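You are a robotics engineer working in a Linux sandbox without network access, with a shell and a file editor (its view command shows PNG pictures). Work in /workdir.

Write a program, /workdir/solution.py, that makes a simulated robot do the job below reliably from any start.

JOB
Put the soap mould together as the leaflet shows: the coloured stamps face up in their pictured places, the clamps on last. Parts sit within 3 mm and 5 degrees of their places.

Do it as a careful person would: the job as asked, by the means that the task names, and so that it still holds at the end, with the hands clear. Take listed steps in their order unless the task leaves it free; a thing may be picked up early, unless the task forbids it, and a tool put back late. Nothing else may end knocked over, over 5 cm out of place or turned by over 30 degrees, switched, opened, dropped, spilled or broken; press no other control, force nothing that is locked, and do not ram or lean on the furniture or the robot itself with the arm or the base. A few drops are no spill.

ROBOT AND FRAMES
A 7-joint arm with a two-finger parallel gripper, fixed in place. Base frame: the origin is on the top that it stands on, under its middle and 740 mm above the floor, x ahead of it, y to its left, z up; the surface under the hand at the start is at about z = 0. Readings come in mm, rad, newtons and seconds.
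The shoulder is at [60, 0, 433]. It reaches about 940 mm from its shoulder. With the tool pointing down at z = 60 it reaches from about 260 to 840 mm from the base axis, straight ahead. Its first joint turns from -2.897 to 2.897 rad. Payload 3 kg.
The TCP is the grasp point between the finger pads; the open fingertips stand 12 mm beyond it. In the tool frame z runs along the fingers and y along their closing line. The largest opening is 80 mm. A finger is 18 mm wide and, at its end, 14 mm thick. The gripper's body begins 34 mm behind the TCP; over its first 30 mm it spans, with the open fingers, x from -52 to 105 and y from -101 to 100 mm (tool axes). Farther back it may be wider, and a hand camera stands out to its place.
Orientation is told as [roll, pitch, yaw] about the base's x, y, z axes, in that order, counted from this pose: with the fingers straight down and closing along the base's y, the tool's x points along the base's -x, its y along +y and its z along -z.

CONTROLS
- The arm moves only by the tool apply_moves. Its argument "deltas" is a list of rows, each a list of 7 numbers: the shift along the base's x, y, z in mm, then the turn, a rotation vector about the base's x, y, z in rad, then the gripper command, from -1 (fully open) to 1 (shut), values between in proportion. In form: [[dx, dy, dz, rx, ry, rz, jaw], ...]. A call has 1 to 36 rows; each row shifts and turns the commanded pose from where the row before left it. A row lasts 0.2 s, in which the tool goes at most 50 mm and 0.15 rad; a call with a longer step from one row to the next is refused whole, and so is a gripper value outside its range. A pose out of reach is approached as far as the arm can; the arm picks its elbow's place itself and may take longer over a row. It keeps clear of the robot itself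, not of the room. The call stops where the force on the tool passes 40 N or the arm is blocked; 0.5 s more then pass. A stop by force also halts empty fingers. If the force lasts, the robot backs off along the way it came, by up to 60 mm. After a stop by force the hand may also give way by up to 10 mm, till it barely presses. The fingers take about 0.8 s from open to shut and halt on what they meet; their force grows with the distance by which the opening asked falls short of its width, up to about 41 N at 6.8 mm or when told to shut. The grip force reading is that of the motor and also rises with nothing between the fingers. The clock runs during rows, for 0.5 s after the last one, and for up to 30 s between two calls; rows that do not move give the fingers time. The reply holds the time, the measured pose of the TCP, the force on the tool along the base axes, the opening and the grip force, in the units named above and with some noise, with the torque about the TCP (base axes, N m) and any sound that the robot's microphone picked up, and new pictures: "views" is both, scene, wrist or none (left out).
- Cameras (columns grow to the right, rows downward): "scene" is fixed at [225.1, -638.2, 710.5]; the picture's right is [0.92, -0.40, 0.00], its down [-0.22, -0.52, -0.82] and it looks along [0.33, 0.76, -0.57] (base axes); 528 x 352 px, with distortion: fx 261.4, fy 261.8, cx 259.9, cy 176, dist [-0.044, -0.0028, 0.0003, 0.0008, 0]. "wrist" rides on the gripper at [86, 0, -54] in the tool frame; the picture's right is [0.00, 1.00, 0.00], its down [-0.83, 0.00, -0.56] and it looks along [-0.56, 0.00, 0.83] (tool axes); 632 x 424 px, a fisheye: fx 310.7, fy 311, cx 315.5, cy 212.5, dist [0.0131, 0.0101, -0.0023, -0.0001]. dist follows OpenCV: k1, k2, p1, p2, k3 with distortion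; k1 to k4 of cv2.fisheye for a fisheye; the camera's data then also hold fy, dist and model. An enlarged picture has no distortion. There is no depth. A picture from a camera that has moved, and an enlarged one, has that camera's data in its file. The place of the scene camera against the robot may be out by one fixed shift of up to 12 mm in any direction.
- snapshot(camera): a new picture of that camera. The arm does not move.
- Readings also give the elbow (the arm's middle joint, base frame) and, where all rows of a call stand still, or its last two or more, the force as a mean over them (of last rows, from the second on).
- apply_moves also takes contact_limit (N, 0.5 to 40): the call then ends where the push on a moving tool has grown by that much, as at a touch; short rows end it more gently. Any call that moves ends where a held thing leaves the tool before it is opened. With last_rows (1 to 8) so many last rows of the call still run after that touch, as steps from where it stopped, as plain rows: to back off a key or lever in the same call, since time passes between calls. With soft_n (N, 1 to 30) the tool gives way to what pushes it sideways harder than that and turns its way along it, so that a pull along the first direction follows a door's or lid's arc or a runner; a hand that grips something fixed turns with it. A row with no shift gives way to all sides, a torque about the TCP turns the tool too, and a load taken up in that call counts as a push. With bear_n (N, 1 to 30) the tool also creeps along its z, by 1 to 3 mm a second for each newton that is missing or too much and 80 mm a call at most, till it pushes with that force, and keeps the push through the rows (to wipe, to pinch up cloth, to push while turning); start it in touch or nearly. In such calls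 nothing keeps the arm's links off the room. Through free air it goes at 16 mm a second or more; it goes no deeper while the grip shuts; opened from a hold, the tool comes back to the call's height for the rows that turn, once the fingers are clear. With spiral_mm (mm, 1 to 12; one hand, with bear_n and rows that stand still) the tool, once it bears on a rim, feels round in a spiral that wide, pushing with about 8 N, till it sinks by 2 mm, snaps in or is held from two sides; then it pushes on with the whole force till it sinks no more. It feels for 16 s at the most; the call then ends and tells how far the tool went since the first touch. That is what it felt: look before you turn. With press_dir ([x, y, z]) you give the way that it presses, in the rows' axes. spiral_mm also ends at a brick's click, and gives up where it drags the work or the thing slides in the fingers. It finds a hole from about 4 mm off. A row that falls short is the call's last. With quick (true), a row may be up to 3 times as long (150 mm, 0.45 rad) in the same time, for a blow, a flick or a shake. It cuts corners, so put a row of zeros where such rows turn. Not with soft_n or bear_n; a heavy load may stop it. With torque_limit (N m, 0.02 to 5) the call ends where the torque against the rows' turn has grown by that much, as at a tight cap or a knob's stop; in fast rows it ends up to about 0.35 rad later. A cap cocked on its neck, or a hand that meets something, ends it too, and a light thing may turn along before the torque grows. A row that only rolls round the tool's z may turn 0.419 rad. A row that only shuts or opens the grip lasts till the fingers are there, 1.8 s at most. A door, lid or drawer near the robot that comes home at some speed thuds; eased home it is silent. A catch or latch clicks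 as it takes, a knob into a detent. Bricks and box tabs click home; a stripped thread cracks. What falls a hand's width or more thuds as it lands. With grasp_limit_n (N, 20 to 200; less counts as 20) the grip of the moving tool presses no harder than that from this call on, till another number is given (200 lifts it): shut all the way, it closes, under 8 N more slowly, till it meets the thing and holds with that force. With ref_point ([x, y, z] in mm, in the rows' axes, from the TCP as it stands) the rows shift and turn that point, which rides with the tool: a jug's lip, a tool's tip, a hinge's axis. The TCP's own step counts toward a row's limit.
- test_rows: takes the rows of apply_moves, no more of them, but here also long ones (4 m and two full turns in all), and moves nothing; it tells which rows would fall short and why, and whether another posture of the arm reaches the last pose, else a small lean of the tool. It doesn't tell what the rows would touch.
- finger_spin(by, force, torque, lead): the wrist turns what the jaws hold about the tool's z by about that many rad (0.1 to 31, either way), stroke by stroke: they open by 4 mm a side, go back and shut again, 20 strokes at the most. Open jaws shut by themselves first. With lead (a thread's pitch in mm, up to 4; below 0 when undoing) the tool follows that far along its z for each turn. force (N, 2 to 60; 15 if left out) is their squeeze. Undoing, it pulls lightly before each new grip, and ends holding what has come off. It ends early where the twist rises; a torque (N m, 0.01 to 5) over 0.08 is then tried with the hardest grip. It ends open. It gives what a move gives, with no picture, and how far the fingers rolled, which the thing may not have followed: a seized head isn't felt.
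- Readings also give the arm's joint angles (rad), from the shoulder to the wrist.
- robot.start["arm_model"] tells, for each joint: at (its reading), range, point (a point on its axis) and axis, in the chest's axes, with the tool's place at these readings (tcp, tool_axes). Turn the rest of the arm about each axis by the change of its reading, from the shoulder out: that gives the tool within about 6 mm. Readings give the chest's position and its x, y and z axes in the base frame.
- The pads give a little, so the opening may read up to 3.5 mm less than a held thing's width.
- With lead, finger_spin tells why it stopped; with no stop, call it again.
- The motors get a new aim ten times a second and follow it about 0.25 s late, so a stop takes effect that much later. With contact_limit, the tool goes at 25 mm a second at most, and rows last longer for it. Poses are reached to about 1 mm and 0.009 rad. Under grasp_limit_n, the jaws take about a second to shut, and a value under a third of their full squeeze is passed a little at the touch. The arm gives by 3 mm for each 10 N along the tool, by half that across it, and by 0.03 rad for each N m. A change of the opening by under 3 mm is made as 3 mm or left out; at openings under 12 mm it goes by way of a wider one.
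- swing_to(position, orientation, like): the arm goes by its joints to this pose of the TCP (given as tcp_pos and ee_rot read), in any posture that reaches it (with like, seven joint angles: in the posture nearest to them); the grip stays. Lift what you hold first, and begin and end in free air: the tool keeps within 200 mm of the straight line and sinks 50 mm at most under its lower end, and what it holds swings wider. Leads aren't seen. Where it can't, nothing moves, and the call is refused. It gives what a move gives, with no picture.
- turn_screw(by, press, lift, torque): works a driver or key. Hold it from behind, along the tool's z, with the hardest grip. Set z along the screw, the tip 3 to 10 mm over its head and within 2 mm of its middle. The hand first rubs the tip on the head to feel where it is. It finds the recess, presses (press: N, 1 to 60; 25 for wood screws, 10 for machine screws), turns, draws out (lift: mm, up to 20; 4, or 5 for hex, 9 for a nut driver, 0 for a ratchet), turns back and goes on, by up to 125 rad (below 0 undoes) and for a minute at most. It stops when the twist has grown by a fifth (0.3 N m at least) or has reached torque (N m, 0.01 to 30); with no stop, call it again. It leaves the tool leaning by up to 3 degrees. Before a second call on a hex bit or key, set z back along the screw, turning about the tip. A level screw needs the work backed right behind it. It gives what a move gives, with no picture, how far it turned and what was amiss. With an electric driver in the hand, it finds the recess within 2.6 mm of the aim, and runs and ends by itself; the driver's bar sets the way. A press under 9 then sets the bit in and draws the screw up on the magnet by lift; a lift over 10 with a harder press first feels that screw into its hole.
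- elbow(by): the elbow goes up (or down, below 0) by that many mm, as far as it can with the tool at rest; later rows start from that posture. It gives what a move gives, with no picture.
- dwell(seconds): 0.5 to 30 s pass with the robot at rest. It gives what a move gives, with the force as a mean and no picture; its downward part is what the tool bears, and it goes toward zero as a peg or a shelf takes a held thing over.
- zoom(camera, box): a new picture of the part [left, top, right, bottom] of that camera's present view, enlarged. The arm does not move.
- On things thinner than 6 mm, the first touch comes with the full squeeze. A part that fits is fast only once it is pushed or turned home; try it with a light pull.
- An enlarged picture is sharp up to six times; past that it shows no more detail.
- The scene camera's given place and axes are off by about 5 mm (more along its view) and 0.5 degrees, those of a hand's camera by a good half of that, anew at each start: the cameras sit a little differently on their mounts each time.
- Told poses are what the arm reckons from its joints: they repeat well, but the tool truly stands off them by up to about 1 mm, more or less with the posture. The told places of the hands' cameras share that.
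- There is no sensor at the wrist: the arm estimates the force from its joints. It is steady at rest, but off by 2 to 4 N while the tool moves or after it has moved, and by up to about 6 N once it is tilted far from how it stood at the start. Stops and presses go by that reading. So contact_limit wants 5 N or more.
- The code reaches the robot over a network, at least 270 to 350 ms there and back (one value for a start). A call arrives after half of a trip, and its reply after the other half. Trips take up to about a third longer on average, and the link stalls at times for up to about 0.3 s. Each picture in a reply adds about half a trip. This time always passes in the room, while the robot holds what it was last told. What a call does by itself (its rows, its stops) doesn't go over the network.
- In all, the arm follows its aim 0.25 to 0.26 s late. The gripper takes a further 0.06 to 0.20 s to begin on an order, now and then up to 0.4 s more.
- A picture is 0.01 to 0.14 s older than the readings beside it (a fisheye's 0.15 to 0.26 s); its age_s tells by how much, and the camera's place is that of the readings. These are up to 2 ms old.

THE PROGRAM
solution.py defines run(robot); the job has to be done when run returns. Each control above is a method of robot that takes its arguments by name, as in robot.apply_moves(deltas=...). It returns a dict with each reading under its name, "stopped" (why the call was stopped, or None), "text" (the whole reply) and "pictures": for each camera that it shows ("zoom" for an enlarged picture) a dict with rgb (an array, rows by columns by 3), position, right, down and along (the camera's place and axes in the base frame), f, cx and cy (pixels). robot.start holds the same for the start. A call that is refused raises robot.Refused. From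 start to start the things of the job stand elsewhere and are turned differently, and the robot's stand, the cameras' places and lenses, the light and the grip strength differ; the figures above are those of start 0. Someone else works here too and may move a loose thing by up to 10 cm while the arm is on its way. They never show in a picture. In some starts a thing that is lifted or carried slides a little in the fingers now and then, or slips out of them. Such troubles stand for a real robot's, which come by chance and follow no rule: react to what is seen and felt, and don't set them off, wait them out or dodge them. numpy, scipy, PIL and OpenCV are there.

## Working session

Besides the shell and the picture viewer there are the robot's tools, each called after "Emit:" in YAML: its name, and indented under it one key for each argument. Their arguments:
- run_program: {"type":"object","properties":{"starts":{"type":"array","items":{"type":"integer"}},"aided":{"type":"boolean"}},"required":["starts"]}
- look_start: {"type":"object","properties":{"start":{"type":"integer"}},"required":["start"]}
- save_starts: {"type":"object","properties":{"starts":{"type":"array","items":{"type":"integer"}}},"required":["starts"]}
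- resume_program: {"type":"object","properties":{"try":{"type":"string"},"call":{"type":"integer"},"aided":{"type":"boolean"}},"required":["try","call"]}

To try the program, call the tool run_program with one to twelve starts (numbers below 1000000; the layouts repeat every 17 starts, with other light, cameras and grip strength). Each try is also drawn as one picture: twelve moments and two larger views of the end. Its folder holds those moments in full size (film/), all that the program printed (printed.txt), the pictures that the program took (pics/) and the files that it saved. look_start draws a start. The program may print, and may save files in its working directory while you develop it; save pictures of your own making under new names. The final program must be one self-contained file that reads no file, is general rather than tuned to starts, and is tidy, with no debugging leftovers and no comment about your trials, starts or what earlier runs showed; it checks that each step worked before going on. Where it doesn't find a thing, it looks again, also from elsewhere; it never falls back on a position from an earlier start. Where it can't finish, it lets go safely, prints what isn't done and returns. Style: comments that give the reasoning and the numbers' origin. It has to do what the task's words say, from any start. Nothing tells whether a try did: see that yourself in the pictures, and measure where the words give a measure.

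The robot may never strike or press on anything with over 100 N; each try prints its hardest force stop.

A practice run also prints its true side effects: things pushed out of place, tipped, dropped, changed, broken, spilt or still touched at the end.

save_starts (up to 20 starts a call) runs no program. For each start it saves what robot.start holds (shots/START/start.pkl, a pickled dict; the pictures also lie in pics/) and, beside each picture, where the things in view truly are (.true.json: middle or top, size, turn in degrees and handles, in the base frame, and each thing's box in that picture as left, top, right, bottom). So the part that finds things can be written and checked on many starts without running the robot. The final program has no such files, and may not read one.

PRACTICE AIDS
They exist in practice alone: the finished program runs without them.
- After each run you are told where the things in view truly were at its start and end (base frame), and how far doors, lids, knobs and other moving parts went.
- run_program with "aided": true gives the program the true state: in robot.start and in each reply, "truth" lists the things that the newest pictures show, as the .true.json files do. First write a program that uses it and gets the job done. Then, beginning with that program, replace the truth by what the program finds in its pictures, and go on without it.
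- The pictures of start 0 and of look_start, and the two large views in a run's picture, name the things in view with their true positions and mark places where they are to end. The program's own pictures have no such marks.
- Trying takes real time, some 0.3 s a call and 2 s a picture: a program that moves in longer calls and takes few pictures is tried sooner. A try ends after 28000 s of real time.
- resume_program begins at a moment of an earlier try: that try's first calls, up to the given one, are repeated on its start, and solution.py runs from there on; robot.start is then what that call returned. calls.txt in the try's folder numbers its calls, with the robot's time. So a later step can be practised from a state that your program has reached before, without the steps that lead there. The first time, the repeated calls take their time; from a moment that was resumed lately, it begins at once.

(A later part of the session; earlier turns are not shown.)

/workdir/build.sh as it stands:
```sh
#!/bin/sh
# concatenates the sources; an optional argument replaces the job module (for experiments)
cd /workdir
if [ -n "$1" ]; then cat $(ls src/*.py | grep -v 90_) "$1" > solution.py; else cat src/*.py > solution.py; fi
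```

```bash
cd /workdir && cat src/60_parts.py src/90_job.py src/95_debug.py
```

```text
# ---------------------------------------------------------------- finding, taking and seating parts

# Further tries at a seat, in mm along and across the part, in case the pictures mislead a little.
NUDGES = ((0, 0), (0, 0), (.9, 0), (-.9, 0), (0, .7), (0, -.7), (1.8, 0), (-1.8, 0))
UPRIGHT = [np.eye(3)]
ON_END = [turn(1, -math.pi / 2), turn(1, math.pi / 2)]


class Assembler(Hand):
    def __init__(self, robot):
        super().__init__(robot)
        self.base = None
        self.places = [place for step in leaflet_steps() for place in step]

    # ------------------------------------------------------------ finding

    def survey(self):
        """Looks over the table from two rings of poses, 400 mm up, and learns how the camera sits."""
        arm, room, views = self.arm, self.room, []
        self.check(arm.move(shifted(arm.aim, [0, 0, max(0, 400 - arm.aim[2, 3])]), step=40))
        for radius, pitch, bearings in ((360, 38, (85, 50, 17, -17, -50, -85)), (560, 16, (-60, -25, 10, 45, 78))):
            for bearing in bearings:
                tool = tool_pose(from_polar(radius, bearing * DEG, 400), bearing * DEG, pitch * DEG)
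                self.travel(tool, arm.model.solve(tool))
                views.append(self.look())
        self.camera.table = table_colour(views)
        room.find_table(views)
        room.find_leaflet(views)
        found = room.find_base(views)
        if found is None:
            raise Trouble('the base is nowhere to be seen')
        base = Thing('base', found)
        close = [self.look_at(apply(found, .7 * corners_of(base.shape)), 290, [twist]) for twist in (-90, 0, 90, 180)]
        agreed = calibrate(base, close + best_views(base, views, room.things, 3), room.things)
        LOG(f'cal {agreed:.2f}', base.pose[:3, 3], TW(np.eye(4), self.camera.offset))
        if agreed < .5:
            raise Trouble('the views of the base disagree')
        self.base = base
        room.things.append(base)
        self.scan(views + close, room.area())

    def scan(self, views, area):
        """Adds to the room what the views show of the missing things, upright ones first."""
        room = self.room
        room.find_parts(views, area, [3], [2])
        room.find_rests(views, area)
        if room.missing:
            room.find_parts(views, area, [0], [1, 0])
        LOG('  scan: missing', [colour or kind for kind, colour in room.missing])

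    def search(self, place):
        """Looks from closer by for a part that suits the place: where one was last, at the rests, then all over."""
        room = self.room
        spots = [from_polar(radius, bearing * DEG, 0) for radius, step in ((260, 60), (490, 32), (720, 22))
                 for bearing in range(-120, 121, step)]
        first = [self.last_seen[place.name]] if place.name in self.last_seen else []
        first += [rest.pose[:3, 3] for kind in SLOTS for rest in room.all(kind) if place.kind != 'stamp']
        spots = first + sorted((spot for spot in spots if room.inside(spot) > 40),
                               key=lambda spot: np.linalg.norm(spot - (first or [self.base.pose[:3, 3]])[0]))
        for spot in spots:
            points = np.array([[x, y, 0] for x in (-90, 90) for y in (-90, 90)]) + [*spot[:2], 10]
            views = []
            for twists in ((0, 180), (90, -90)):
                with contextlib.suppress(Trouble):
                    views.append(self.look_at(points, 270, twists))
                    room.forget_what_has_gone(views[-1])
            self.scan(views, Area(spot[:2] - 270, spot[:2] + 270))
            if room.loose(place.kind, place.colour):
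                return
        raise Trouble(f'no {place.name} is to be seen')

    def inspect(self, part):
        """Takes a close look, and returns the part as it then appears."""
        room = self.room
        view = self.look_at(apply(part.pose, corners_of(part.shape, 12)), 210)
        seen, score = reconsider(part, view, room.without(part))
        LOG(f'  inspect {seen.name} {score:.2f}', TW(part.pose, seen.pose))
        self.forget(part)
        if score > SURE:
            rivals = room.loose(seen.kind, seen.colour)
            if (seen.kind, seen.colour) not in room.missing and rivals:
                self.forget(rivals[-1])
            if (seen.kind, seen.colour) in room.missing:
                room.things.append(seen)
        known = len(room.things)
        room.forget_what_has_gone(view)
        if score <= SURE or len(room.things) < known:
            self.scan([view], Area(part.pose[:2, 3] - 250, part.pose[:2, 3] + 250))
        if seen not in room.things or seen.kind != part.kind:
            raise Trouble(f'the {part.name} is not where it was')
        if seen.kind == 'stamp' and abs(seen.pose[2, 2]) > .7:
            close = self.enlarge(view, apply(seen.pose, corners_of(seen.shape)))
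            weigh(seen, [view, close], room.without(seen), (2, 1), level_unknown(seen, 2, .02, 1, .02))
            turn_to_motif(seen, close)
        return seen

    # ------------------------------------------------------------ taking

    def pick(self, plan):
        arm, part, grip = self.arm, plan.part, plan.grip
        arm.opening = grip.width + 2 * ROOM_TO_TAKE
        self.descend(plan.fetch)
        before = part.pose
        score = weigh(part, [self.look()], self.room.without(part), (5, 2.5, 1.2), level_unknown(part, 2, .03, 1, .01))
        LOG(f'  near {score:.2f}', TW(before, part.pose))
        if score < SURE:
            self.last_seen[part.name], part.pose = before[:3, 3], before
            raise Trouble(f'the {part.name} is not under the hand')
        tool = part.pose @ grip.tool
        tool[2, 3] += max(0, .6 - lowest(finger_boxes(arm.opening).at(tool)))
        self.settle_on(shifted(tool, [0, 0, min(grip.bite + 8, arm.aim[2, 3] - tool[2, 3])]))
        stopped = arm.move(tool, step=10, contact_limit=TOUCH + 3)
        if stopped and arm.pose[2, 3] - tool[2, 3] > 2:
            raise Trouble(f'the fingers met something on the way to the {part.name}: {stopped}')
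        arm.set_opening(0)
        LOG('  width', arm.width)
        # The pads give, so the opening reads up to 3.5 mm under the part's width.
        if not -min(3.6, grip.width / 2) < arm.width - grip.width < 1.5:
            arm.set_opening(grip.width + 2 * ROOM_TO_TAKE)
            raise Trouble(f'the fingers missed the {part.name}')
        self.held, self.grip = part, grip
        part.ride(arm)
        self.withdraw()

    # ------------------------------------------------------------ measuring

    def measure_held(self, view):
        """Finds the part in the fingers, where it may have slid or turned between the pads."""
        held, others = self.held, self.room.without(self.held)
        across = abs(held.local[1, :3]) > .7
        sigma = np.r_[np.where(across, 1, 3), np.where(across, .05, .008)]

        def trial(shift, sink, pivot):
            thing = Thing(held.kind, self.arm.pose @ pose((shift, 0, sink), turn(1, pivot * DEG)) @ held.local, held.colour)
            return weigh(thing, [view], others, (5, 2, 1), Unknown(thing, 'local', sigma)), thing

        score, best = trial(0, 0, 0)
        LOG(f'  held {score:.2f}', TW(held.pose, best.pose))
        if score < .62:
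            # An other hold has to explain the picture clearly better to be believed.
            for shift, sink, pivot in itertools.product((0, -8, 8, -18, 18), (0, 6), (0, -10, 10, -25, 25)):
                other, thing = trial(shift, sink, pivot)
                if other - .05 > score:
                    score, best = other - .05, thing
            LOG(f'  held again {score:.2f}', TW(held.pose, best.pose))
        held.pose = best.pose
        return score

    def measure_mould(self, view, reaches, part=None):
        """Fits the base, all that sits on it and the held part to one picture.  Returns the base's score."""
        base, held = self.base, [self.held] * bool(self.held)
        seated = [thing for thing in self.room.things if thing.carrier is base and thing is not part]
        unknowns = [Unknown(base, 'local', [reaches[0] / 2, reaches[0] / 2, .7, .002, .002, reaches[0] / 400])]
        for thing in seated:
            unknowns.append(Unknown(thing, 'local', [.3, .3, .15, .004, .001, .003]))
            unknowns[-1].prior = self.seat_of(thing)
        for thing in held:
            across = abs(thing.local[1, :3]) > .7
            unknowns.append(Unknown(thing, 'local', np.r_[np.where(across, 1, 1.5), np.where(across, .03, .008)]))
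        if part:
            unknowns.append(Unknown(part, 'local', [2, 2, 3, .05, .05, .03]))
        things = [base] + seated + held + [part] * bool(part)
        probes = fit(things, [view], unknowns, self.room.without(*things), reaches)
        SAVE(view, probes)
        return evidence(part or base, [view], things, probes)[0]

    def seat_of(self, part):
        """The pose, in the base's frame, of the part's place, turned the way the part is."""
        place = next(place for place in self.places if place.part is part)
        return min(place.poses, key=lambda seat: np.linalg.norm(twist_between(seat, part.local)[3:]))

    def locate_base(self, view):
        """Makes sure that the base is still where it was, else finds it again."""
        before = self.base.pose
        score = self.measure_mould(view, (6, 3, 1.5))
        LOG(f'  base {score:.2f}', TW(before, self.base.pose))
        if score < .42:
            views = [self.look_at(apply(before, corners_of(self.base.shape)), 380, twists) for twists in ((0, 180), (90, -90))]
            found = self.room.find_base(views)
            self.base.pose = before if found is None else found
            raise Trouble('the base is not where it was')

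    def misfit(self, part, seat):
        """How far the part's corners stand above, and beside, where they belong."""
        corners = corners_of(part.shape)
        off = apply(inverse(self.base.pose) @ part.pose, corners) - apply(seat, corners)
        return off[:, 2].max(), np.linalg.norm(off[:, :2], axis=1).max()

    # ------------------------------------------------------------ putting

    def bring(self, target):
        """Carries the held part down to just over the target, checking both on the way."""
        part = self.held
        for _ in range(3):
            way = self.planner.bring(part, self.grip, target, self.planner.obstacles(part))
            if not way:
                raise Trouble(f'the {part.name} cannot be brought there in this grip')
            if np.linalg.norm(twist_between(way.poses[-1], self.arm.pose) * [1, 1, 1, 100, 100, 100]) < 12:
                break
            self.travel(way.poses[-1], way.joints)
            view = self.look()
            if self.measure_held(view) < SURE:
                raise Trouble(f'the {part.name} has shifted in the fingers')
            self.grip = Grip(inverse(part.local), self.grip.width, self.grip.bite)
            if target.place:
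                seat = inverse(self.base.pose) @ target.pose
                self.locate_base(view)
                target.pose = self.base.pose @ seat
            way = self.planner.bring(part, self.grip, target, self.planner.obstacles(part)) or way
            break
        self.way = way
        self.check(self.arm.move(*way.poses[:0:-1], step=14))

    def lower(self, tool):
        """Goes down till the part, or a finger, bears on something."""
        self.arm.move(shifted(tool, [0, 0, -3]), step=5, contact_limit=TOUCH)
        self.check()

    def let_go(self):
        part = self.held
        part.ride(None)
        self.held = None
        self.arm.set_opening(self.grip.width + 2 * ROOM_TO_LEAVE)
        return part

    def set_down(self, target):
        part = self.held
        self.bring(target)
        self.settle_on(shifted(target.pose @ inverse(part.local), [0, 0, HOVER]))
        self.lower(target.pose @ inverse(part.local))
        self.let_go()
        part.pose = shifted(part.pose, [0, 0, -lowest(part.hull)])
        self.withdraw()

    def seat(self, target):
        """Lowers the held part into its place; where it catches on a rim, it is lifted and measured again."""
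        part, place, arm = self.held, target.place, self.arm
        seat = inverse(self.base.pose) @ target.pose
        self.bring(target)
        for along, across in NUDGES:
            def tool(height):
                return shifted(nudged(self.base.pose @ seat, [along, across, 0, 0, 0, 0]) @ inverse(part.local), [0, 0, height])

            self.settle_on(tool(place.depth + HOVER))
            view, before = self.look(), part.local
            self.measure_held(view)
            self.measure_mould(view, (3, 1.5, .9))
            LOG('  hover', TW(before, part.local))
            self.settle_on(tool(place.depth + 2))
            self.lower(tool(0))
            view = self.look()
            self.measure_held(view)
            self.measure_mould(view, (3, 1.5, .9))
            above, beside = self.misfit(part, seat)
            LOG(f'  peck {along, across} above {above:.1f} beside {beside:.1f}', TW(self.base.pose @ seat, part.pose), arm.reply['stopped'] and 'stop', arm.force)
            # Once all its corners are well under the last rim, it can only go on to its seat.
            if above < min(place.depth * .7, place.guided + 4) and beside < 2.5:
                break
            self.check(arm.move(shifted(arm.aim, [0, 0, max(2, tool(place.depth + 3)[2, 3] - arm.aim[2, 3])]), step=8))
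        else:
            raise Trouble(f'the {part.name} does not go in')
        self.let_go()
        self.check(arm.move(shifted(arm.aim, [0, 0, self.way.poses[1][2, 3] - arm.aim[2, 3]]), step=9))
        part.ride(self.base)
        part.local, place.part = seat, part
        self.confirm(place, self.look())
        self.withdraw()

    def confirm(self, place, view):
        """A part that the picture does not show in its seat counts as loose again."""
        part = place.part
        seat = self.seat_of(part)
        score = self.measure_mould(view, (4, 2, 1), part)
        above, beside = self.misfit(part, seat)
        LOG(f'  confirm {part.name} {score:.2f} above {above:.1f} beside {beside:.1f}')
        if score < .4 or above > 2.5 or beside > 2.5:
            part.ride(None)
            place.part = None
            raise Trouble(f'the {part.name} does not sit in its place')

    # ------------------------------------------------------------ one place

    def targets(self, place):
        return [Target(self.base.pose @ seat, place) for seat in place.poses]

    def advance(self, place, refused):
        """Seats a part in the place, or else moves one to where it can be taken better."""
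        planner = self.planner
        if not self.room.loose(place.kind, place.colour):
            self.search(place)
        parts = self.room.loose(place.kind, place.colour)
        if len(parts) > 1:
            plans = [planner.plan(part, self.targets(place), refused) for part in parts]
            parts = [parts[np.argmin([plan.cost if plan else np.inf for plan in plans])]]
        part = self.inspect(parts[0])
        plan = planner.plan(part, self.targets(place), refused)
        for rotations in (UPRIGHT, ON_END):
            plan = plan or planner.plan(part, planner.free_spots(part, rotations), refused)
        if not plan:
            raise Trouble(f'there is no way to take the {part.name}')
        LOG(f'  plan {plan.cost:.1f}', 'seat' if plan.target.place else 'table', plan.grip.tool[:3, 3], f'lean {np.degrees(np.arccos(-(part.pose @ plan.grip.tool)[2, 2])):.0f} bite', plan.grip.bite)
        refused.append(plan.grip)
        self.pick(plan)
        if plan.target.place:
            self.seat(plan.target)
        else:
            self.set_down(plan.target)
            refused.clear()

    def put_away(self):
        """Frees the hand: what it holds goes on to a free patch of the table, the way up it is."""
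        self.withdraw()
        if self.held:
            part = self.held
            up = np.argmax(abs(part.pose[2, :3]))
            rotation = (turn(1, -math.pi / 2), turn(0, math.pi / 2), np.eye(3))[up]
            rotation = turn(0, math.pi * (part.pose[2, up] < 0)) @ rotation
            obstacles = self.planner.obstacles(part)
            for target in self.planner.free_spots(part, [rotation]):
                if self.planner.bring(part, self.grip, target, obstacles):
                    return self.set_down(target)
            raise Trouble(f'there is nowhere to put the {part.name}')

    def fill(self, place, tries=10):
        refused = []
        for _ in range(tries):
            try:
                self.put_away()
                self.advance(place, refused)
            except Trouble as trouble:
                print(f'{place.name}: {trouble}')
            if place.part:
                return True
        return False


def run(robot):
    assembler = Assembler(robot)
    assembler.survey()
    for place in assembler.places:
        LOG(place.name, f"t={assembler.arm.reply['t']:.0f}")
        if not assembler.fill(place):
            print('not done:', place.name)
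            break
    assembler.put_away()


np.set_printoptions(precision=1,suppress=True,linewidth=170)
_L=[]
def LOG(*a):
    _L.append(' '.join(str(x) for x in a)); open('log.txt','a').write(_L[-1]+'\n')
_print=print
def print(*a):
    LOG('!!',*a); _print(str(' '.join(map(str,a)))[:110])
def TW(a,b): return twist_between(a,b)*[1,1,1,57.3,57.3,57.3]
_N=[0]
def SAVE(view,probes,k=1.5):
    im=cv2.resize(view.rgb,None,fx=k,fy=k,interpolation=cv2.INTER_CUBIC)
    for p in probes:
        if p.view is view:
            for q,a in zip(view.project(apply(p.thing.pose,p.points)),p.agreed):
                cv2.circle(im,tuple(int(round(((x+.5)*k-.5)*8)) for x in q),8,(0,255,0) if a>.25 else (255,0,0),-1,cv2.LINE_AA,3)
    _N[0]+=1; cv2.imwrite(f'm{_N[0]}.jpg',im[...,::-1]); _L and open('log.txt','a').write(f'[m{_N[0]}]')
```

```bash
cd /workdir && ./build.sh && python -c "import solution" && cat tmp/list.txt | head -80 | cut -c1-200
```

```text
== start 0 [288.3, 375.4, 335.7] [0.003, -0.002, -0.004] scene [ 225.1 -638.2  710.5] [ 0.3267  0.7561 -0.5671] 261.4 (352, 528, 3) 310.7 (424, 632, 3) [0.0, -0.0, 432.8]
   blue soap stamp [378, -266, 6] [36, 56, 11] -57  
   dark mould clamp [183, 459, 14] [208, 12, 28] 78  
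   dark mould clamp [526, 484, 14] [208, 12, 28] 86  
   green soap stamp [196, -200, 6] [36, 56, 11] -67  
   long divider [372, 534, 29] [172, 4, 46] -82  
   mould end [478, -108, 29] [158, 12, 46] -101  
   mould end [519, -116, 29] [158, 12, 46] -101  
   mould side [419, 540, 33] [254, 12, 54] -82  
   mould side [467, 547, 33] [254, 12, 54] 98  
   orange soap stamp [264, 9, 6] [36, 56, 11] 97  
   pink soap stamp [484, 113, 6] [36, 56, 11] 141  
   purple soap stamp [671, -72, 6] [36, 56, 11] 134  
   short divider [395, -93, 29] [156, 4, 46] -101  
   short divider [436, -100, 29] [156, 4, 46] -101  
   soap mould base [285, 200, 12] [280, 217, 24] -90  
   yellow soap stamp [331, -27, 6] [36, 56, 11] -4  
== start 1 [418.5, 61.5, 349.4] [0.0, 0.0, 0.0] scene [ 52.1 643.1 705.6] [ 0.1373 -0.4474 -0.8838] 216.2 (352, 528, 3) 310.7 (424, 632, 3) [-0.2, 0.1, 432.9]
   blue soap stamp [221, -32, 6] [36, 56, 11] 38  
   dark mould clamp [102, 721, 14] [208, 12, 28] -113  
   dark mould clamp [324, 717, 20] [208, 12, 28] -83  
   green soap stamp [455, -45, 6] [36, 56, 11] 92  
   long divider [371, 724, 29] [172, 4, 46] -83  
   mould end [477, 330, 23] [158, 12, 46] 117  
   mould end [661, 84, 23] [158, 12, 46] -104  
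   mould side [419, 730, 33] [254, 12, 54] -83  
   mould side [467, 736, 33] [254, 12, 54] 97  
   orange soap stamp [303, 143, 6] [36, 56, 11] -88  
   pink soap stamp [335, 84, 6] [36, 56, 11] 74  
   purple soap stamp [582, 17, 6] [36, 56, 11] 147  
   short divider [416, 127, 29] [156, 4, 46] -93  
   short divider [458, 125, 29] [156, 4, 46] -93  
   slotted rest [479, 124, 10] [100, 162, 20] -93  
   yellow soap stamp [357, 209, 6] [36, 56, 11] -176  
== start 2 [460.2, 149.8, 332.8] [0.0, 0.0, 0.0] scene [ 219.1 -492.8  705.6] [-0.0548  0.4639 -0.8842] 223.4 (352, 528, 3) 310.7 (424, 632, 3) [-0.2, 0.0, 433.0]
   blue soap stamp [197, -147, 6] [36, 56, 11] -147  
   dark mould clamp [648, 232, 20] [208, 12, 28] -144  
   dark mould clamp [676, 193, 20] [208, 12, 28] -144  
   green soap stamp [280, -192, 6] [36, 56, 11] 48  
   long divider [705, 155, 29] [172, 4, 46] -144  
   mould end [398, -154, 23] [158, 12, 46] -41  
   mould end [472, -436, 23] [158, 12, 46] -31  
   mould side [733, 116, 33] [254, 12, 54] -144  
   mould side [762, 78, 33] [254, 12, 54] 36  
   orange soap stamp [213, 45, 6] [36, 56, 11] -164  
   pink soap stamp [544, -109, 6] [36, 56, 11] 136  
   purple soap stamp [259, -367, 6] [36, 56, 11] -166  
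   short divider [329, -237, 29] [156, 4, 46] -135  
   short divider [359, -267, 29] [156, 4, 46] -135  
   soap mould base [449, 46, 12] [280, 217, 24] -135  
   yellow soap stamp [251, -49, 6] [36, 56, 11] -2  
== start 3 [281.8, 465.2, 305.6] [0.0, 0.0, 0.0] scene [ 394.6 -491.9  707.2] [-0.3449  0.5185 -0.7824] 243.5 (352, 528, 3) 310.7 (424, 632, 3) [0.1, 0.0, 433.0]
   blue soap stamp [270, -64, 6] [36, 56, 11] -78  
   dark mould clamp [-6, 369, 14] [208, 12, 28] -1  
   dark mould clamp [248, 567, 20] [208, 12, 28] -90  
   green soap stamp [371, -175, 6] [36, 56, 11] -42  
   long divider [296, 567, 29] [172, 4, 46] -90  
   mould end [454, 236, 23] [158, 12, 46] -69  
   mould end [549, -125, 6] [158, 12, 46] -2 90 
   mould side [344, 566, 33] [254, 12, 54] -90  
   mould side [392, 566, 33] [254, 12, 54] 90  
   orange soap stamp [175, 43, 6] [36, 56, 11] 176  
   pink soap stamp [257, -184, 6] [36, 56, 11] -4  
   purple soap stamp [581, 15, 6] [36, 56, 11] 99  
   short divider [350, -35, 29] [156, 4, 46] -90  
   short divider [392, -35, 29] [156, 4, 46] -90  
   slotted rest [296, 567, 10] [100, 228, 20] -90  
   yellow soap stamp [177, -99, 6] [36, 56, 11] 85  
== start 4 [428.1, 289.9, 335.2] [0.0, 0.0, 0.0] scene [ 55.7 642.4 547. ] [ 0.37  -0.489 -0.79 ] 216.2 (352, 528, 3) 310.7 (424, 632, 3) [0.1, -0.2, 432.9]
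   blue soap stamp [199, 96, 6] [36, 56, 11] -94  
   dark mould clamp [216, 766, 14] [208, 12, 28] 109  
   dark mould clamp [350, 690, 20] [208, 12, 28] -87  
   green soap stamp [207, 156, 6] [36, 56, 11] -95  
   leaflet [634, 403, 133] [420, 193, 265] -93  
   long divider [398, 692, 29] [172, 4, 46] -87  
   mould end [500, 122, 29] [158, 12, 46] -86  
   mould end [632, 33, 23] [158, 12, 46] 95  
   mould side [446, 695, 33] [254, 12, 54] -87  
   mould side [494, 697, 33] [254, 12, 54] 93  
   orange soap stamp [464, 468, 6] [36, 56, 11] -120  
```

Emit:
run_program:
  starts: [53]

```text
start 53: the program ran to its end; ended at 380 s after 236 calls; force stops 0; side effects: none; picture: runs/018_start53/film.png
truly, at the start (base frame, mm): pink soap stamp middle [544.0, -109.0, 6.0], turned 136.0 degrees; orange soap stamp middle [213.0, 45.0, 6.0], turned -164.0 degrees; yellow soap stamp middle [251.0, -49.0, 6.0], turned -2.0 degrees; green soap stamp middle [280.0, -192.0, 6.0], turned 48.0 degrees; purple soap stamp middle [259.0, -367.0, 6.0], turned -166.0 degrees; blue soap stamp middle [197.0, -147.0, 6.0], turned -147.0 degrees; dark mould clamp middle [648.0, 232.0, 20.0], turned -144.0 degrees; dark mould clamp middle [676.0, 193.0, 20.0], turned -144.0 degrees; long divider middle [705.0, 155.0, 29.0], turned -144.0 degrees; mould side middle [733.0, 116.0, 33.0], turned -144.0 degrees; mould side middle [762.0, 78.0, 33.0], turned 36.0 degrees; short divider middle [329.0, -237.0, 29.0], turned -135.0 degrees; short divider middle [359.0, -267.0, 29.0], turned -135.0 degrees; mould end middle [398.0, -154.0, 23.0], turned -41.0 degrees; mould end middle [472.0, -436.0, 23.0], turned -31.0 degrees; soap mould base middle [449.0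, 46.0, 12.0], turned -135.0 degrees
truly, at the end (base frame, mm): pink soap stamp middle [518.0, 57.0, 26.0], turned -135.0 degrees; orange soap stamp middle [478.0, 17.0, 26.0], turned -135.0 degrees; yellow soap stamp middle [251.0, -49.0, 6.0], turned -2.0 degrees; green soap stamp middle [280.0, -192.0, 6.0], turned 48.0 degrees; purple soap stamp middle [259.0, -367.0, 6.0], turned -166.0 degrees; blue soap stamp middle [197.0, -147.0, 6.0], turned -147.0 degrees; dark mould clamp middle [648.0, 232.0, 20.0], turned -144.0 degrees; dark mould clamp middle [676.0, 193.0, 20.0], turned -144.0 degrees; long divider middle [705.0, 155.0, 29.0], turned -144.0 degrees; mould side middle [733.0, 116.0, 33.0], turned -144.0 degrees; mould side middle [762.0, 78.0, 33.0], turned 36.0 degrees; short divider middle [329.0, -237.0, 29.0], turned -135.0 degrees; short divider middle [359.0, -267.0, 29.0], turned -135.0 degrees; mould end middle [398.0, -154.0, 23.0], turned -41.0 degrees; mould end middle [472.0, -436.0, 23.0], turned -31.0 degrees; slotted rest middle [373.0, -281.0, 10.0], turned -135.0 degrees
orange stamp: the orange stamp does not go in
orange stamp: the orange stamp slipped out
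orange stamp: the orange stamp is not where it was
orange stamp: the orange stamp is not where it was
orange stamp: the orange stamp is not where it was
orange stamp: the orange stamp is not where it was
orange stamp: the orange stamp is not where it was
orange stamp: the orange stamp is not where it was
orange stamp: the orange stamp is not where it was
orange stamp: the orange stamp is not where it was
not done: orange stamp
```

```bash
cd /workdir && cat runs/018_start53/log.txt | cut -c1-220; ls runs/018_start53 | head -80 | tr '\n' ' '
```

```text
cal 0.63 [448.5  46.4  12. ] [ 2.7 -2.   2.4 -0.  -0.1 -0.2]
  scan: missing []
pink stamp t=48
  inspect pink stamp 0.82 [ 0.2  0.3  1.   0.   0.6 -0.1]
  plan 3.9 seat [ 0.   0.  11.5] lean 1 bite 6
  near 0.82 [ 0.1 -0.3 -0.2 -0.3 -0.3 -0.1]
  width 55.0
  held 0.80 [-0.2 -0.1  0.2  1.8  0.  -0.1]
[m1]  base 0.69 [-0.1  0.2 -0.1  0.1 -0.1 -0. ]
  held 0.82 [ 0.3  1.   0.1 -1.2  0.2  0.2]
[m2]  hover [ 0.3  1.1  0.1 -1.2  0.3  0.2]
  held 0.82 [-0.1  0.1 -0.  -0.2  0.   0. ]
[m3]  peck (0, 0) above -0.5 beside 0.6 [-0.6 -0.1 -0.6 -0.3 -0.   0. ] stop [0.6 0.  0. ]
[m4]  confirm pink stamp 0.84 above -0.2 beside 0.6
orange stamp t=92
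  inspect orange stamp 0.84 [ 0.4  0.2  0.7  0.5 -1.3  1.2]
  plan 7.2 seat [  0.  -13.   14.4] lean 30 bite 6
  near 0.70 [-0.7 -0.2  1.4 -0.4  0.2  0.5]
  width 55.0
  held 0.80 [ 0.1  0.6 -0.7 -7.3  0.1  0.1]
[m5]  base 0.66 [-0.   0.4 -0.3  0.   0.1  0.1]
  held 0.82 [-0.1  0.3  0.6 -0.9  0.2  0.2]
[m6]  hover [-0.1  0.3  0.6 -1.   0.3  0.2]
  held 0.79 [-0.2  0.5  1.4 -5.1  0.1 -0. ]
[m7]  peck (0, 0) above 5.3 beside 1.1 [-0.3  0.3  3.4 -5.9 -0.1 -0. ] stop [ 1.6 -2.4  3.4]
  held 0.82 [ 0.  -0.5 -1.2  4.6  0.1 -0.1]
[m8]  hover [ 0.  -0.5 -1.2  5.   0.2 -0.1]
  held 0.81 [-0.3  0.6  0.7 -3.2  0.  -0. ]
[m9]  peck (0, 0) above 4.2 beside 1.0 [-0.5  0.5  3.  -3.8  0.2  0. ] stop [ 2.  -1.6  2.7]
  held 0.82 [ 0.7 -0.6 -0.8  2.9  0.   0.1]
[m10]  hover [ 0.8 -0.6 -0.7  3.1  0.1  0.1]
  held 0.83 [-0.5  0.4  0.9 -3.6 -0.1  0.1]
[m11]  peck (0.9, 0) above 4.8 beside 0.8 [-0.2  0.3  3.5 -4.1 -0.  -0.1] stop [ 0.7 -1.1  1.7]
  held 0.82 [ 0.3 -1.5 -1.1  3.4 -0.1  0. ]
[m12]  hover [ 0.3 -1.5 -1.1  3.8 -0.1  0. ]
  held 0.84 [-0.3  0.9 -0.1  2.4 -0.1 -0.3]
[m13]  peck (-0.9, 0) above 3.1 beside 1.4 [-0.2  1.   2.2  2.7 -0.1 -0.2] stop [ 1.  -2.2  2.2]
  held 0.82 [ 0.   0.4  0.3 -0.1 -0.1  0.2]
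[m14]  hover [ 0.1  0.5  0.5  0.4 -0.1  0.2]
  held 0.84 [ 0.1 -0.1  0.4 -2.3 -0.  -0.1]
[m15]  peck (0, 0.7) above 3.0 beside 1.3 [ 0.2  0.9  1.9 -3.1 -0.3 -0.1] stop [ 1.1 -1.8  2.1]
  held 0.84 [-0.4  0.4  0.8 -5.   0.  -0. ]
[m16]  hover [-0.4  0.4  0.8 -5.9  0.  -0.1]
  held 0.84 [-0.  -0.2  0.2  2.3 -0.1  0.2]
[m17]  peck (0, -0.7) above 5.8 beside 0.9 [ 0.1 -0.5  5.   2.7  0.  -0.2] stop [ 1.4 -1.3  1.6]
  held 0.82 [ 0.2  0.  -1.   4.1  0.  -0.1]
[m18]  hover [ 0.2  0.  -1.   4.3  0.1 -0.1]
  held 0.80 [ 0.1  0.4  1.2 -4.5  0.  -0.1]
[m19]  peck (1.8, 0) above 7.7 beside 1.6 [ 1.2  0.3  5.9 -5.2 -0.2  0.2] stop [ 2.  -2.4  1.6]
  held 0.83 [ 0.1 -0.4 -1.6  4.9  0.   0.1]
[m20]  hover [ 0.1 -0.4 -1.6  5.2  0.1  0.1]
  held 0.82 [-0.   0.   0.7  0.5 -0.1 -0.1]
[m21]  peck (-1.8, 0) above 3.9 beside 0.7 [-0.4  0.4  3.6  0.8  0.3  0. ] stop [0.6 0.  1.8]
!! orange stamp: the orange stamp does not go in
!! orange stamp: the orange stamp slipped out
  scan: missing ['orange']
  scan: missing []
  inspect orange stamp 0.00 [-10.4   4.9   1.1   3.5  -0.2   0.7]
  scan: missing []
!! orange stamp: the orange stamp is not where it was
  inspect orange stamp 0.00 [-9.8 -2.1 -3.7 -3.6  0.6 -0.4]
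  scan: missing ['orange']
!! orange stamp: the orange stamp is not where it was
  scan: missing ['orange']
  scan: missing ['orange']
  scan: missing ['orange']
  scan: missing ['orange']
  scan: missing ['orange']
  scan: missing ['orange']
  scan: missing ['orange']
  scan: missing []
  inspect orange stamp 0.00 [-10.2   0.2  -3.2   5.7   0.5   0.7]
  scan: missing []
!! orange stamp: the orange stamp is not where it was
  inspect orange stamp 0.00 [13.  -0.   1.4  0.1 -0.9 -0.2]
  scan: missing ['orange']
!! orange stamp: the orange stamp is not where it was
  scan: missing ['orange']
  scan: missing ['orange']
  scan: missing []
  inspect orange stamp 0.00 [ 0.  -1.  -3.3 -0.5  7.   0.6]
  scan: missing ['orange']
!! orange stamp: the orange stamp is not where it was
  scan: missing ['orange']
  scan: missing ['orange']
  scan: missing []
  inspect orange stamp 0.00 [10.6  5.9  1.9  4.2 -0.3  0.9]
  scan: missing ['orange']
!! orange stamp: the orange stamp is not where it was
  scan: missing ['orange']
  scan: missing ['orange']
  scan: missing ['orange']
  scan: missing ['orange']
  scan: missing ['orange']
  scan: missing ['orange']
  scan: missing ['orange']
  scan: missing []
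  inspect orange stamp 0.00 [-5.9  2.5 -0.3 -0.   2.1  0.1]
  scan: missing []
!! orange stamp: the orange stamp is not where it was
  inspect orange stamp 0.00 [ 9.9 -3.9 -1.8  1.9  0.3 -0.3]
  scan: missing ['orange']
!! orange stamp: the orange stamp is not where it was
!! not done: orange stamp
calls.txt film film.png log.txt m1.jpg m10.jpg m11.jpg m12.jpg m13.jpg m14.jpg m15.jpg m16.jpg m17.jpg m18.jpg m19.jpg m2.jpg m20.jpg m21.jpg m3.jpg m4.jpg m5.jpg m6.jpg m7.jpg m8.jpg m9.jpg pics printed.txt solution.py 
```

```bash
cd /workdir && cat tmp/mont.py; python tmp/mont.py tmp/a.png 2 800 runs/018_start53/m{6,7,13,21}.jpg; sed -n 50,110p runs/018_start53/calls.txt | cut -c1-230
```

```text
import cv2,numpy as np,sys,glob
# usage: mont.py out cols size [r] files...
out,cols,size=sys.argv[1],int(sys.argv[2]),int(sys.argv[3]); fs=sys.argv[4:]
rot=fs[0]=='r'
if rot: fs=fs[1:]
ims=[]
for f in fs:
    a=cv2.imread(f)
    if rot: a=a[::-1,::-1]
    s=size/max(a.shape[:2]); a=cv2.resize(a,None,fx=s,fy=s,interpolation=cv2.INTER_AREA if s<1 else cv2.INTER_CUBIC)
    a=a.copy(); cv2.putText(a,f.split('/')[-1][:-4],(3,14),0,.5,(0,0,255),1)
    ims.append(a)
H=max(a.shape[0] for a in ims); W=max(a.shape[1] for a in ims)
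ims=[cv2.copyMakeBorder(a,0,H-a.shape[0],0,W-a.shape[1],0) for a in ims]
while len(ims)%cols: ims.append(ims[0]*0)
cv2.imwrite(out,np.vstack([np.hstack(ims[i:i+cols]) for i in range(0,len(ims),cols)]))
50 86.1 s snapshot
51 88.2 s apply_moves
52 89.9 s apply_moves
53 90.2 s snapshot
54 92.3 s apply_moves
55 94.3 s swing_to
56 94.7 s snapshot
57 95.4 s zoom
58 98.2 s swing_to
59 102.3 s swing_to
60 104.9 s apply_moves
61 105.3 s snapshot
62 107.2 s apply_moves
63 108.5 s apply_moves
64 110.7 s apply_moves
65 112.3 s apply_moves
66 114.1 s apply_moves
67 118.5 s swing_to
68 118.8 s snapshot
69 121.8 s apply_moves
70 123.6 s apply_moves
71 123.9 s snapshot
72 125.9 s apply_moves
73 127.3 s apply_moves
74 127.7 s snapshot
75 129.0 s apply_moves
76 130.6 s apply_moves
77 130.9 s snapshot
78 132.9 s apply_moves
79 134.2 s apply_moves
80 134.5 s snapshot
81 135.9 s apply_moves
82 137.5 s apply_moves
83 137.8 s snapshot
84 139.7 s apply_moves
85 141.2 s apply_moves
86 141.5 s snapshot
87 142.8 s apply_moves
88 144.4 s apply_moves
89 144.8 s snapshot
90 146.7 s apply_moves
91 148.1 s apply_moves
92 148.4 s snapshot
93 149.7 s apply_moves
94 151.3 s apply_moves
95 151.7 s snapshot
96 153.6 s apply_moves
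97 155.1 s apply_moves
98 155.4 s snapshot
99 156.7 s apply_moves
100 158.5 s apply_moves
101 158.8 s snapshot
102 160.8 s apply_moves
103 162.0 s apply_moves
104 162.4 s snapshot
105 163.7 s apply_moves
106 165.3 s apply_moves
107 165.7 s snapshot
108 167.6 s apply_moves
109 168.9 s apply_moves
110 169.2 s snapshot
```

View /workdir/tmp/a.png

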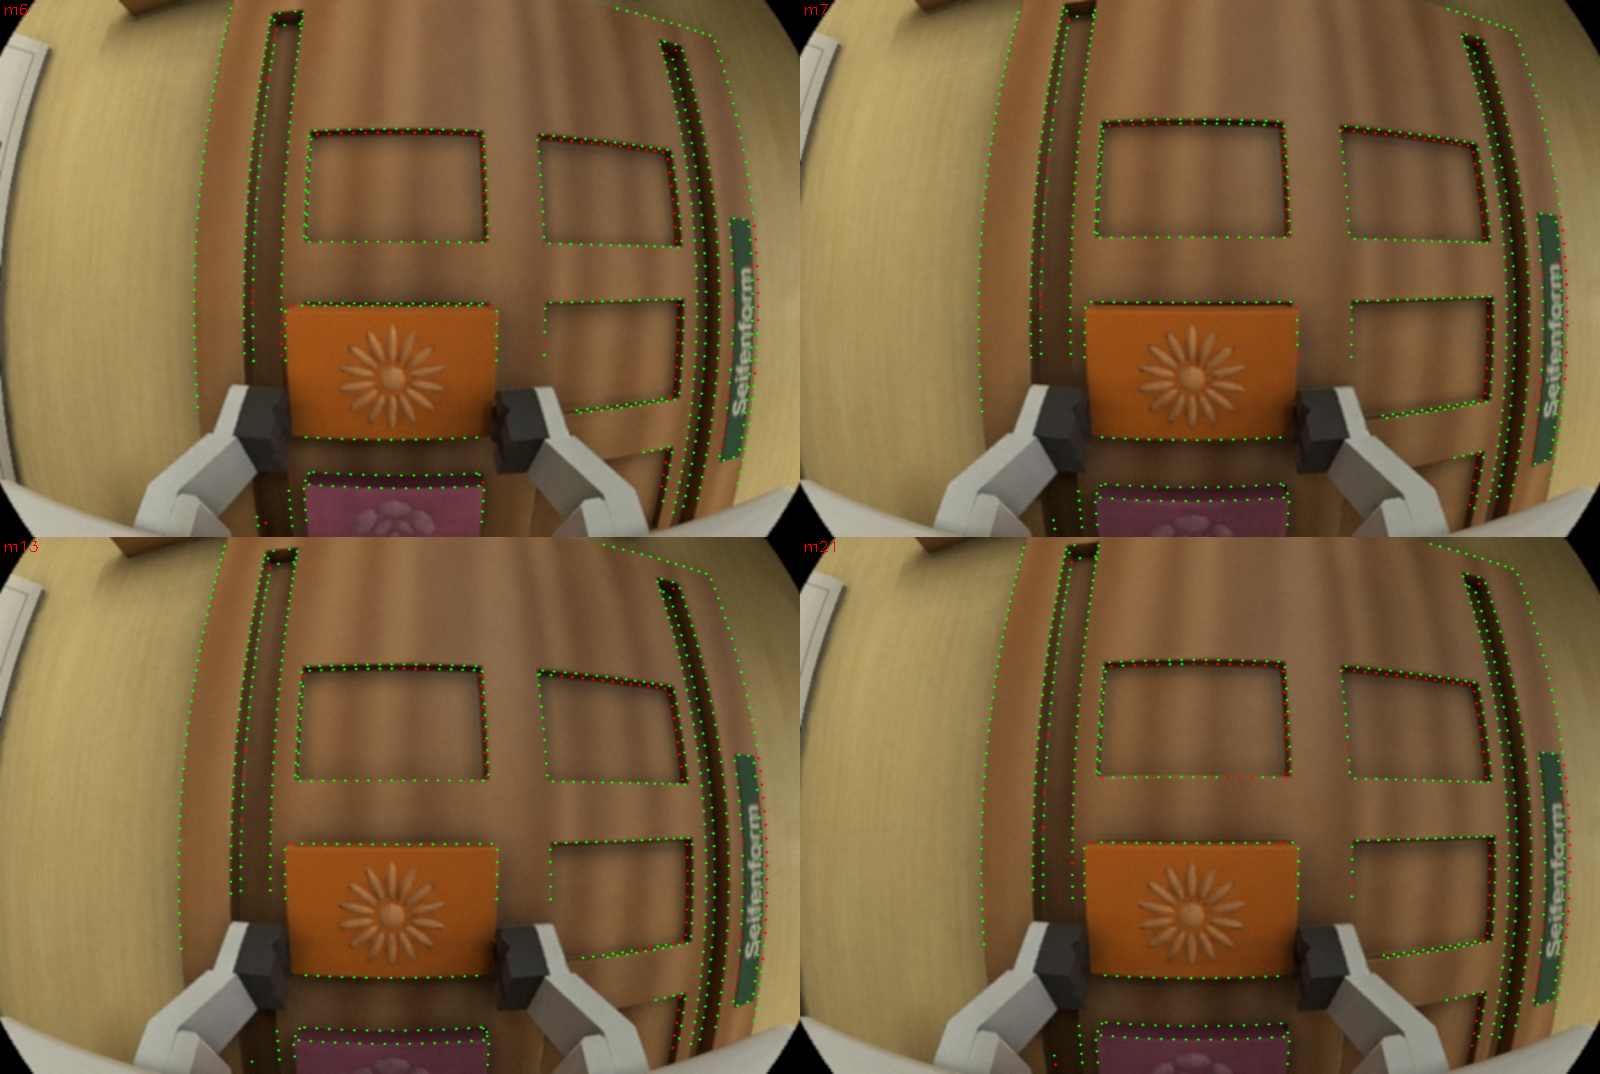

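```bash
cd /workdir && ls runs/018_start53/pics | sed -n 28,50p | tr '\n' ' '; cat runs/018_start53/pics/071_wrist.json 2>/dev/null | head -30; cat tmp/dev.py; cat tmp/pl.py; cat tmp/par.sh; df -h /workdir | tail -1; du -sh runs
```

```text
031_wrist.png 033_wrist.json 033_wrist.png 036_wrist.json 036_wrist.png 038_wrist.json 038_wrist.png 042_wrist.json 042_wrist.png 043_zoom.json 043_zoom.png 047_wrist.json 047_wrist.png 056_wrist.json 056_wrist.png 060_wrist.json 060_wrist.png 063_wrist.json 063_wrist.png 067_wrist.json 067_wrist.png 071_wrist.json 071_wrist.png {"position": [224.4, 47.1, 275.7], "right": [-0.2799, 0.96, 0.001], "down": [0.948, 0.2761, 0.1586], "along": [0.152, 0.0453, -0.9874], "f": 310.7, "cx": 315.5, "cy": 212.5, "fy": 311.0, "dist": [0.0131, 0.0101, -0.0023, -0.0001], "model": "fisheye", "age_s": 0.203}import glob,json,sys,time,pickle,os
exec(compile(''.join(open(f).read() for f in sorted(glob.glob('/workdir/src/*.py'))),'/workdir/tmp/all.py','exec'))
open('/workdir/tmp/all.py','w').write(''.join(open(f).read() for f in sorted(glob.glob('/workdir/src/*.py'))))
print=_print; LOG=print
np.set_printoptions(precision=2,suppress=True,linewidth=170)
def loadpic(path):
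    path=path.replace('.png','')
    d=json.load(open(path+'.json')); d={k:(np.array(v) if isinstance(v,list) else v) for k,v in d.items()}
    d['rgb']=cv2.imread(path+'.png')[...,::-1].copy(); return d
def draw(view,probes,k=1):
    im=cv2.resize(view.rgb,None,fx=k,fy=k,interpolation=cv2.INTER_CUBIC)
    for p in probes:
        if p.view is view:
            for q,a in zip(view.project(apply(p.thing.pose,p.points)),p.agreed):
                cv2.circle(im,tuple(int(round(((x+.5)*k-.5)*8)) for x in q),8,(0,255,0) if a>.25 else (255,0,0),-1,cv2.LINE_AA,3)
    return im
def savemont(ims,cols,path='/workdir/tmp/a.png'):
    H=max(a.shape[0] for a in ims); W=max(a.shape[1] for a in ims)
    ims=[cv2.copyMakeBorder(a,0,H-a.shape[0],0,W-a.shape[1],0) for a in ims]
    while len(ims)%cols: ims.append(ims[0]*0)
    cv2.imwrite(path,np.vstack([np.hstack(ims[i:i+cols]) for i in range(0,len(ims),cols)])[...,::-1])
def show(T): return f'{T[:3,3]} rpy {np.degrees(Rotation.from_matrix(T[:3,:3]).as_euler("xyz"))}'
CT=pose([86,0,-54],np.array([[0,1,0],[-.8272,0,-.5619],[-.5619,0,.8272]]).T)
def mkview(f,cam,w=80):
    v=View(loadpic(f),cam); v.screen=(finger_boxes(w).grown(2)+HAND_BODY).at(v.told@inverse(CT)); return v
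def dims(things,views,U,others=(),reach=1.8,pix=False):
    "joint linear solve for plane offsets (symmetric in x)"
    probes=[]
    for t in things:
        bl=boxes_of(o for o in (*things,*others) if o is not t)
        probes+=[p for p in (EdgeProbe(t,v,bl,reach) for v in views) if p.count]
    idx={id(u.owner):6*n for n,u in enumerate(U)}; N=6*len(U); keys={}; ent=[]; r0=0; rows=[]
    for p in probes:
        w=apply(p.thing.pose,p.points); b=np.zeros((p.count,N)); v=p.view
        for o,f,s in((p.thing,p.thing.pose,1),(v.camera,v.frame,-1),(v,v.told@v.error,-1)):
            if id(o) in idx: b[:,idx[id(o)]:idx[id(o)]+6]=s*p.jacobian(f,w)
        rows.append(b); sl=p.slope@p.thing.pose[:3,:3]; E=p.thing.shape.edge_ends[p.edge]
        for i in range(p.count):
            for k in range(3):
                if E[i,0,k]==E[i,1,k]:
                    c=E[i,0,k]; sg=np.sign(c) if k==0 else 1
                    ent.append((r0+i,keys.setdefault((p.thing.kind,'xyz'[k],round(c*sg,2)),len(keys)),sl[i,k]*sg))
            if pix and v.lens.get('model'):
                for k in range(2): ent.append((r0+i,keys.setdefault(('pix','uv'[k],0),len(keys)),p.normal[i,k]))
        r0+=p.count
    J=np.zeros((r0,N+len(keys))); J[:,:N]=np.concatenate(rows)
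    for r,c,v in ent: J[r,N+c]+=v
    off,st=(np.concatenate(x) for x in zip(*(p.peaks() for p in probes)))
    sc=np.concatenate([p.scale for p in probes]); sh=np.concatenate([p.share for p in probes]); nz=np.hypot(.35,.12*sc)
    K=np.r_[np.concatenate([u.sigma for u in U])**-2.,np.ones(len(keys))*2]; x=np.zeros(J.shape[1])
    dr=np.r_[np.concatenate([twist_between(u.prior,u.value) for u in U]),np.zeros(len(keys))]
    for g in np.geomspace(reach/1.5,.15,15):
        bel=st*np.exp(-.5*((off-(J@x)[:,None])/np.hypot(g*sc,nz)[:,None])**2); b=bel.argmax(1)[:,None]
        w=np.take_along_axis(bel,b,1)[:,0]*sh/nz**2; tg=np.take_along_axis(off,b,1)[:,0]
        x=np.linalg.solve(J.T@(w[:,None]*J)+np.diag(K),J.T@(w*tg)-K*dr)
    last=None
    for k in sorted(keys):
        if k[:2]!=last: print('\n',*k[:2],end=': '); last=k[:2]
        print(f'{k[2]}>{k[2]+x[N+keys[k]]:.2f}',end=' ')
    print()
    return x[:N].reshape(-1,6)
def survey(n):
    out,tr,st=pickle.load(open(sorted(glob.glob(f'/workdir/runs/*_start{n}/survey.pkl'))[0],'rb'))
    cam=Camera(); vs=[]
    for o in out:
        v=View(o,cam); v.screen=(finger_boxes(80).grown(3)+HAND_BODY).at(v.told@inverse(CT)); vs.append(v)
    return vs,tr,st
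def survey2(n):
    out,tr,st=pickle.load(open(sorted(glob.glob(f'/workdir/runs/*_start{n}/survey2.pkl'))[-1],'rb'))
    cam=Camera(); vs=[]
    for o in out:
        v=View(o,cam); v.screen=(finger_boxes(80).grown(3)+HAND_BODY).at(v.told@inverse(CT)); vs.append(v)
    return vs,tr,st
def tri(obs):
    from scipy.optimize import least_squares
    r=least_squares(lambda p:np.concatenate([v.project(p)-np.array(q) for v,q in obs]),[200,0,50]); return r.x,abs(r.fun).max()
def truth_things(tr):
    out=[]
    for t in tr:
        nm=t['name']; T=pose(t['centre'],turn(2,t['yaw']*DEG)); col=None
        if 'stamp' in nm: k='stamp'; col=nm.split()[0]; T[2,3]=5.5; T=T@pose((0,0,0),turn(2,90*DEG))
        elif 'base' in nm: k='base'
        elif 'rest' in nm: k='long rest' if t['size'][1]>200 else 'short rest'
        elif 'leaflet' in nm:
            if 'leaflet' not in SHAPES: continue
            k='leaflet'; T=pose(t['centre'][:2]+[0],T[:3,:3])@pose((0,-96.5,0))@LEAFLET_LEAN
        elif nm in('long divider','short divider'): k=nm
        else: k=nm.split()[-1]
        if k not in SHAPES: continue
        if t.get('tilt',0)>45 and k!='stamp': T=T@pose((0,0,0),turn(0,90*DEG))
        if not any(o.kind==k and np.linalg.norm(o.pose[:3,3]-T[:3,3])<8 for o in out): out.append(Thing(k,T,col))
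    return out
exec(open('/workdir/tmp/dev.py').read())
for n in map(int,sys.argv[1:]):
    vs,tr,st=survey(n); R=Room(); R.things=truth_things(tr); base=R.all('base')[0]
    vs[0].camera.table=table_colour(vs); R.find_table(vs)
    P=Planner(Kinematics(st),R,CT); t0=time.time(); out=[]; mx=0
    for step in leaflet_steps():
        for pl in step:
            c=R.loose(pl.kind,pl.colour)
            if not c: out.append(pl.name+':absent'); continue
            t1=time.time(); T=[Target(base.pose@p,pl) for p in pl.poses]
            plans=[P.plan(p,T) for p in c]; i=np.argmin([p.cost if p else 1e9 for p in plans]); part,plan=c[i],plans[i]
            for k in range(3):
                if plan: break
                for nm,rot in (('up',UPRIGHT),('end',ON_END)):
                    q=P.plan(part,P.free_spots(part,rot))
                    if q: break
                if not q: break
                out.append(f'{pl.name}>{nm}({q.cost:.0f})'); part.pose=q.target.pose; plan=P.plan(part,T)
            mx=max(mx,time.time()-t1)
            if plan is None: out.append(pl.name+':NONE'); part.pose=T[0].pose
            else:
                g=plan.grip.tool; lean=round(np.degrees(np.arccos(-g[2,2]))); part.pose=plan.target.pose
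                if plan.cost>10: out.append(f'{pl.name}:{plan.cost:.0f}:{lean}/{g[0,3]:.0f}/{plan.grip.bite:.0f}')
            part.ride(base)
    print(n%17,f'{time.time()-t0:.0f}s max {mx:.0f}',' '.join(out),flush=True)
#!/bin/bash
# par.sh script args... : runs half of the args in each of two processes
export OMP_NUM_THREADS=1 OPENBLAS_NUM_THREADS=1
s=$1; shift; a=("$@"); h=$(( (${#a[@]}+1)/2 ))
python3 $s "${a[@]:0:$h}" > /workdir/tmp/o1.txt 2>&1 &
python3 $s "${a[@]:$h}" > /workdir/tmp/o2.txt 2>&1; wait; cat /workdir/tmp/o1.txt /workdir/tmp/o2.txt
/dev/vda        252G  2.2G   80G   3% /
749M	runs
```

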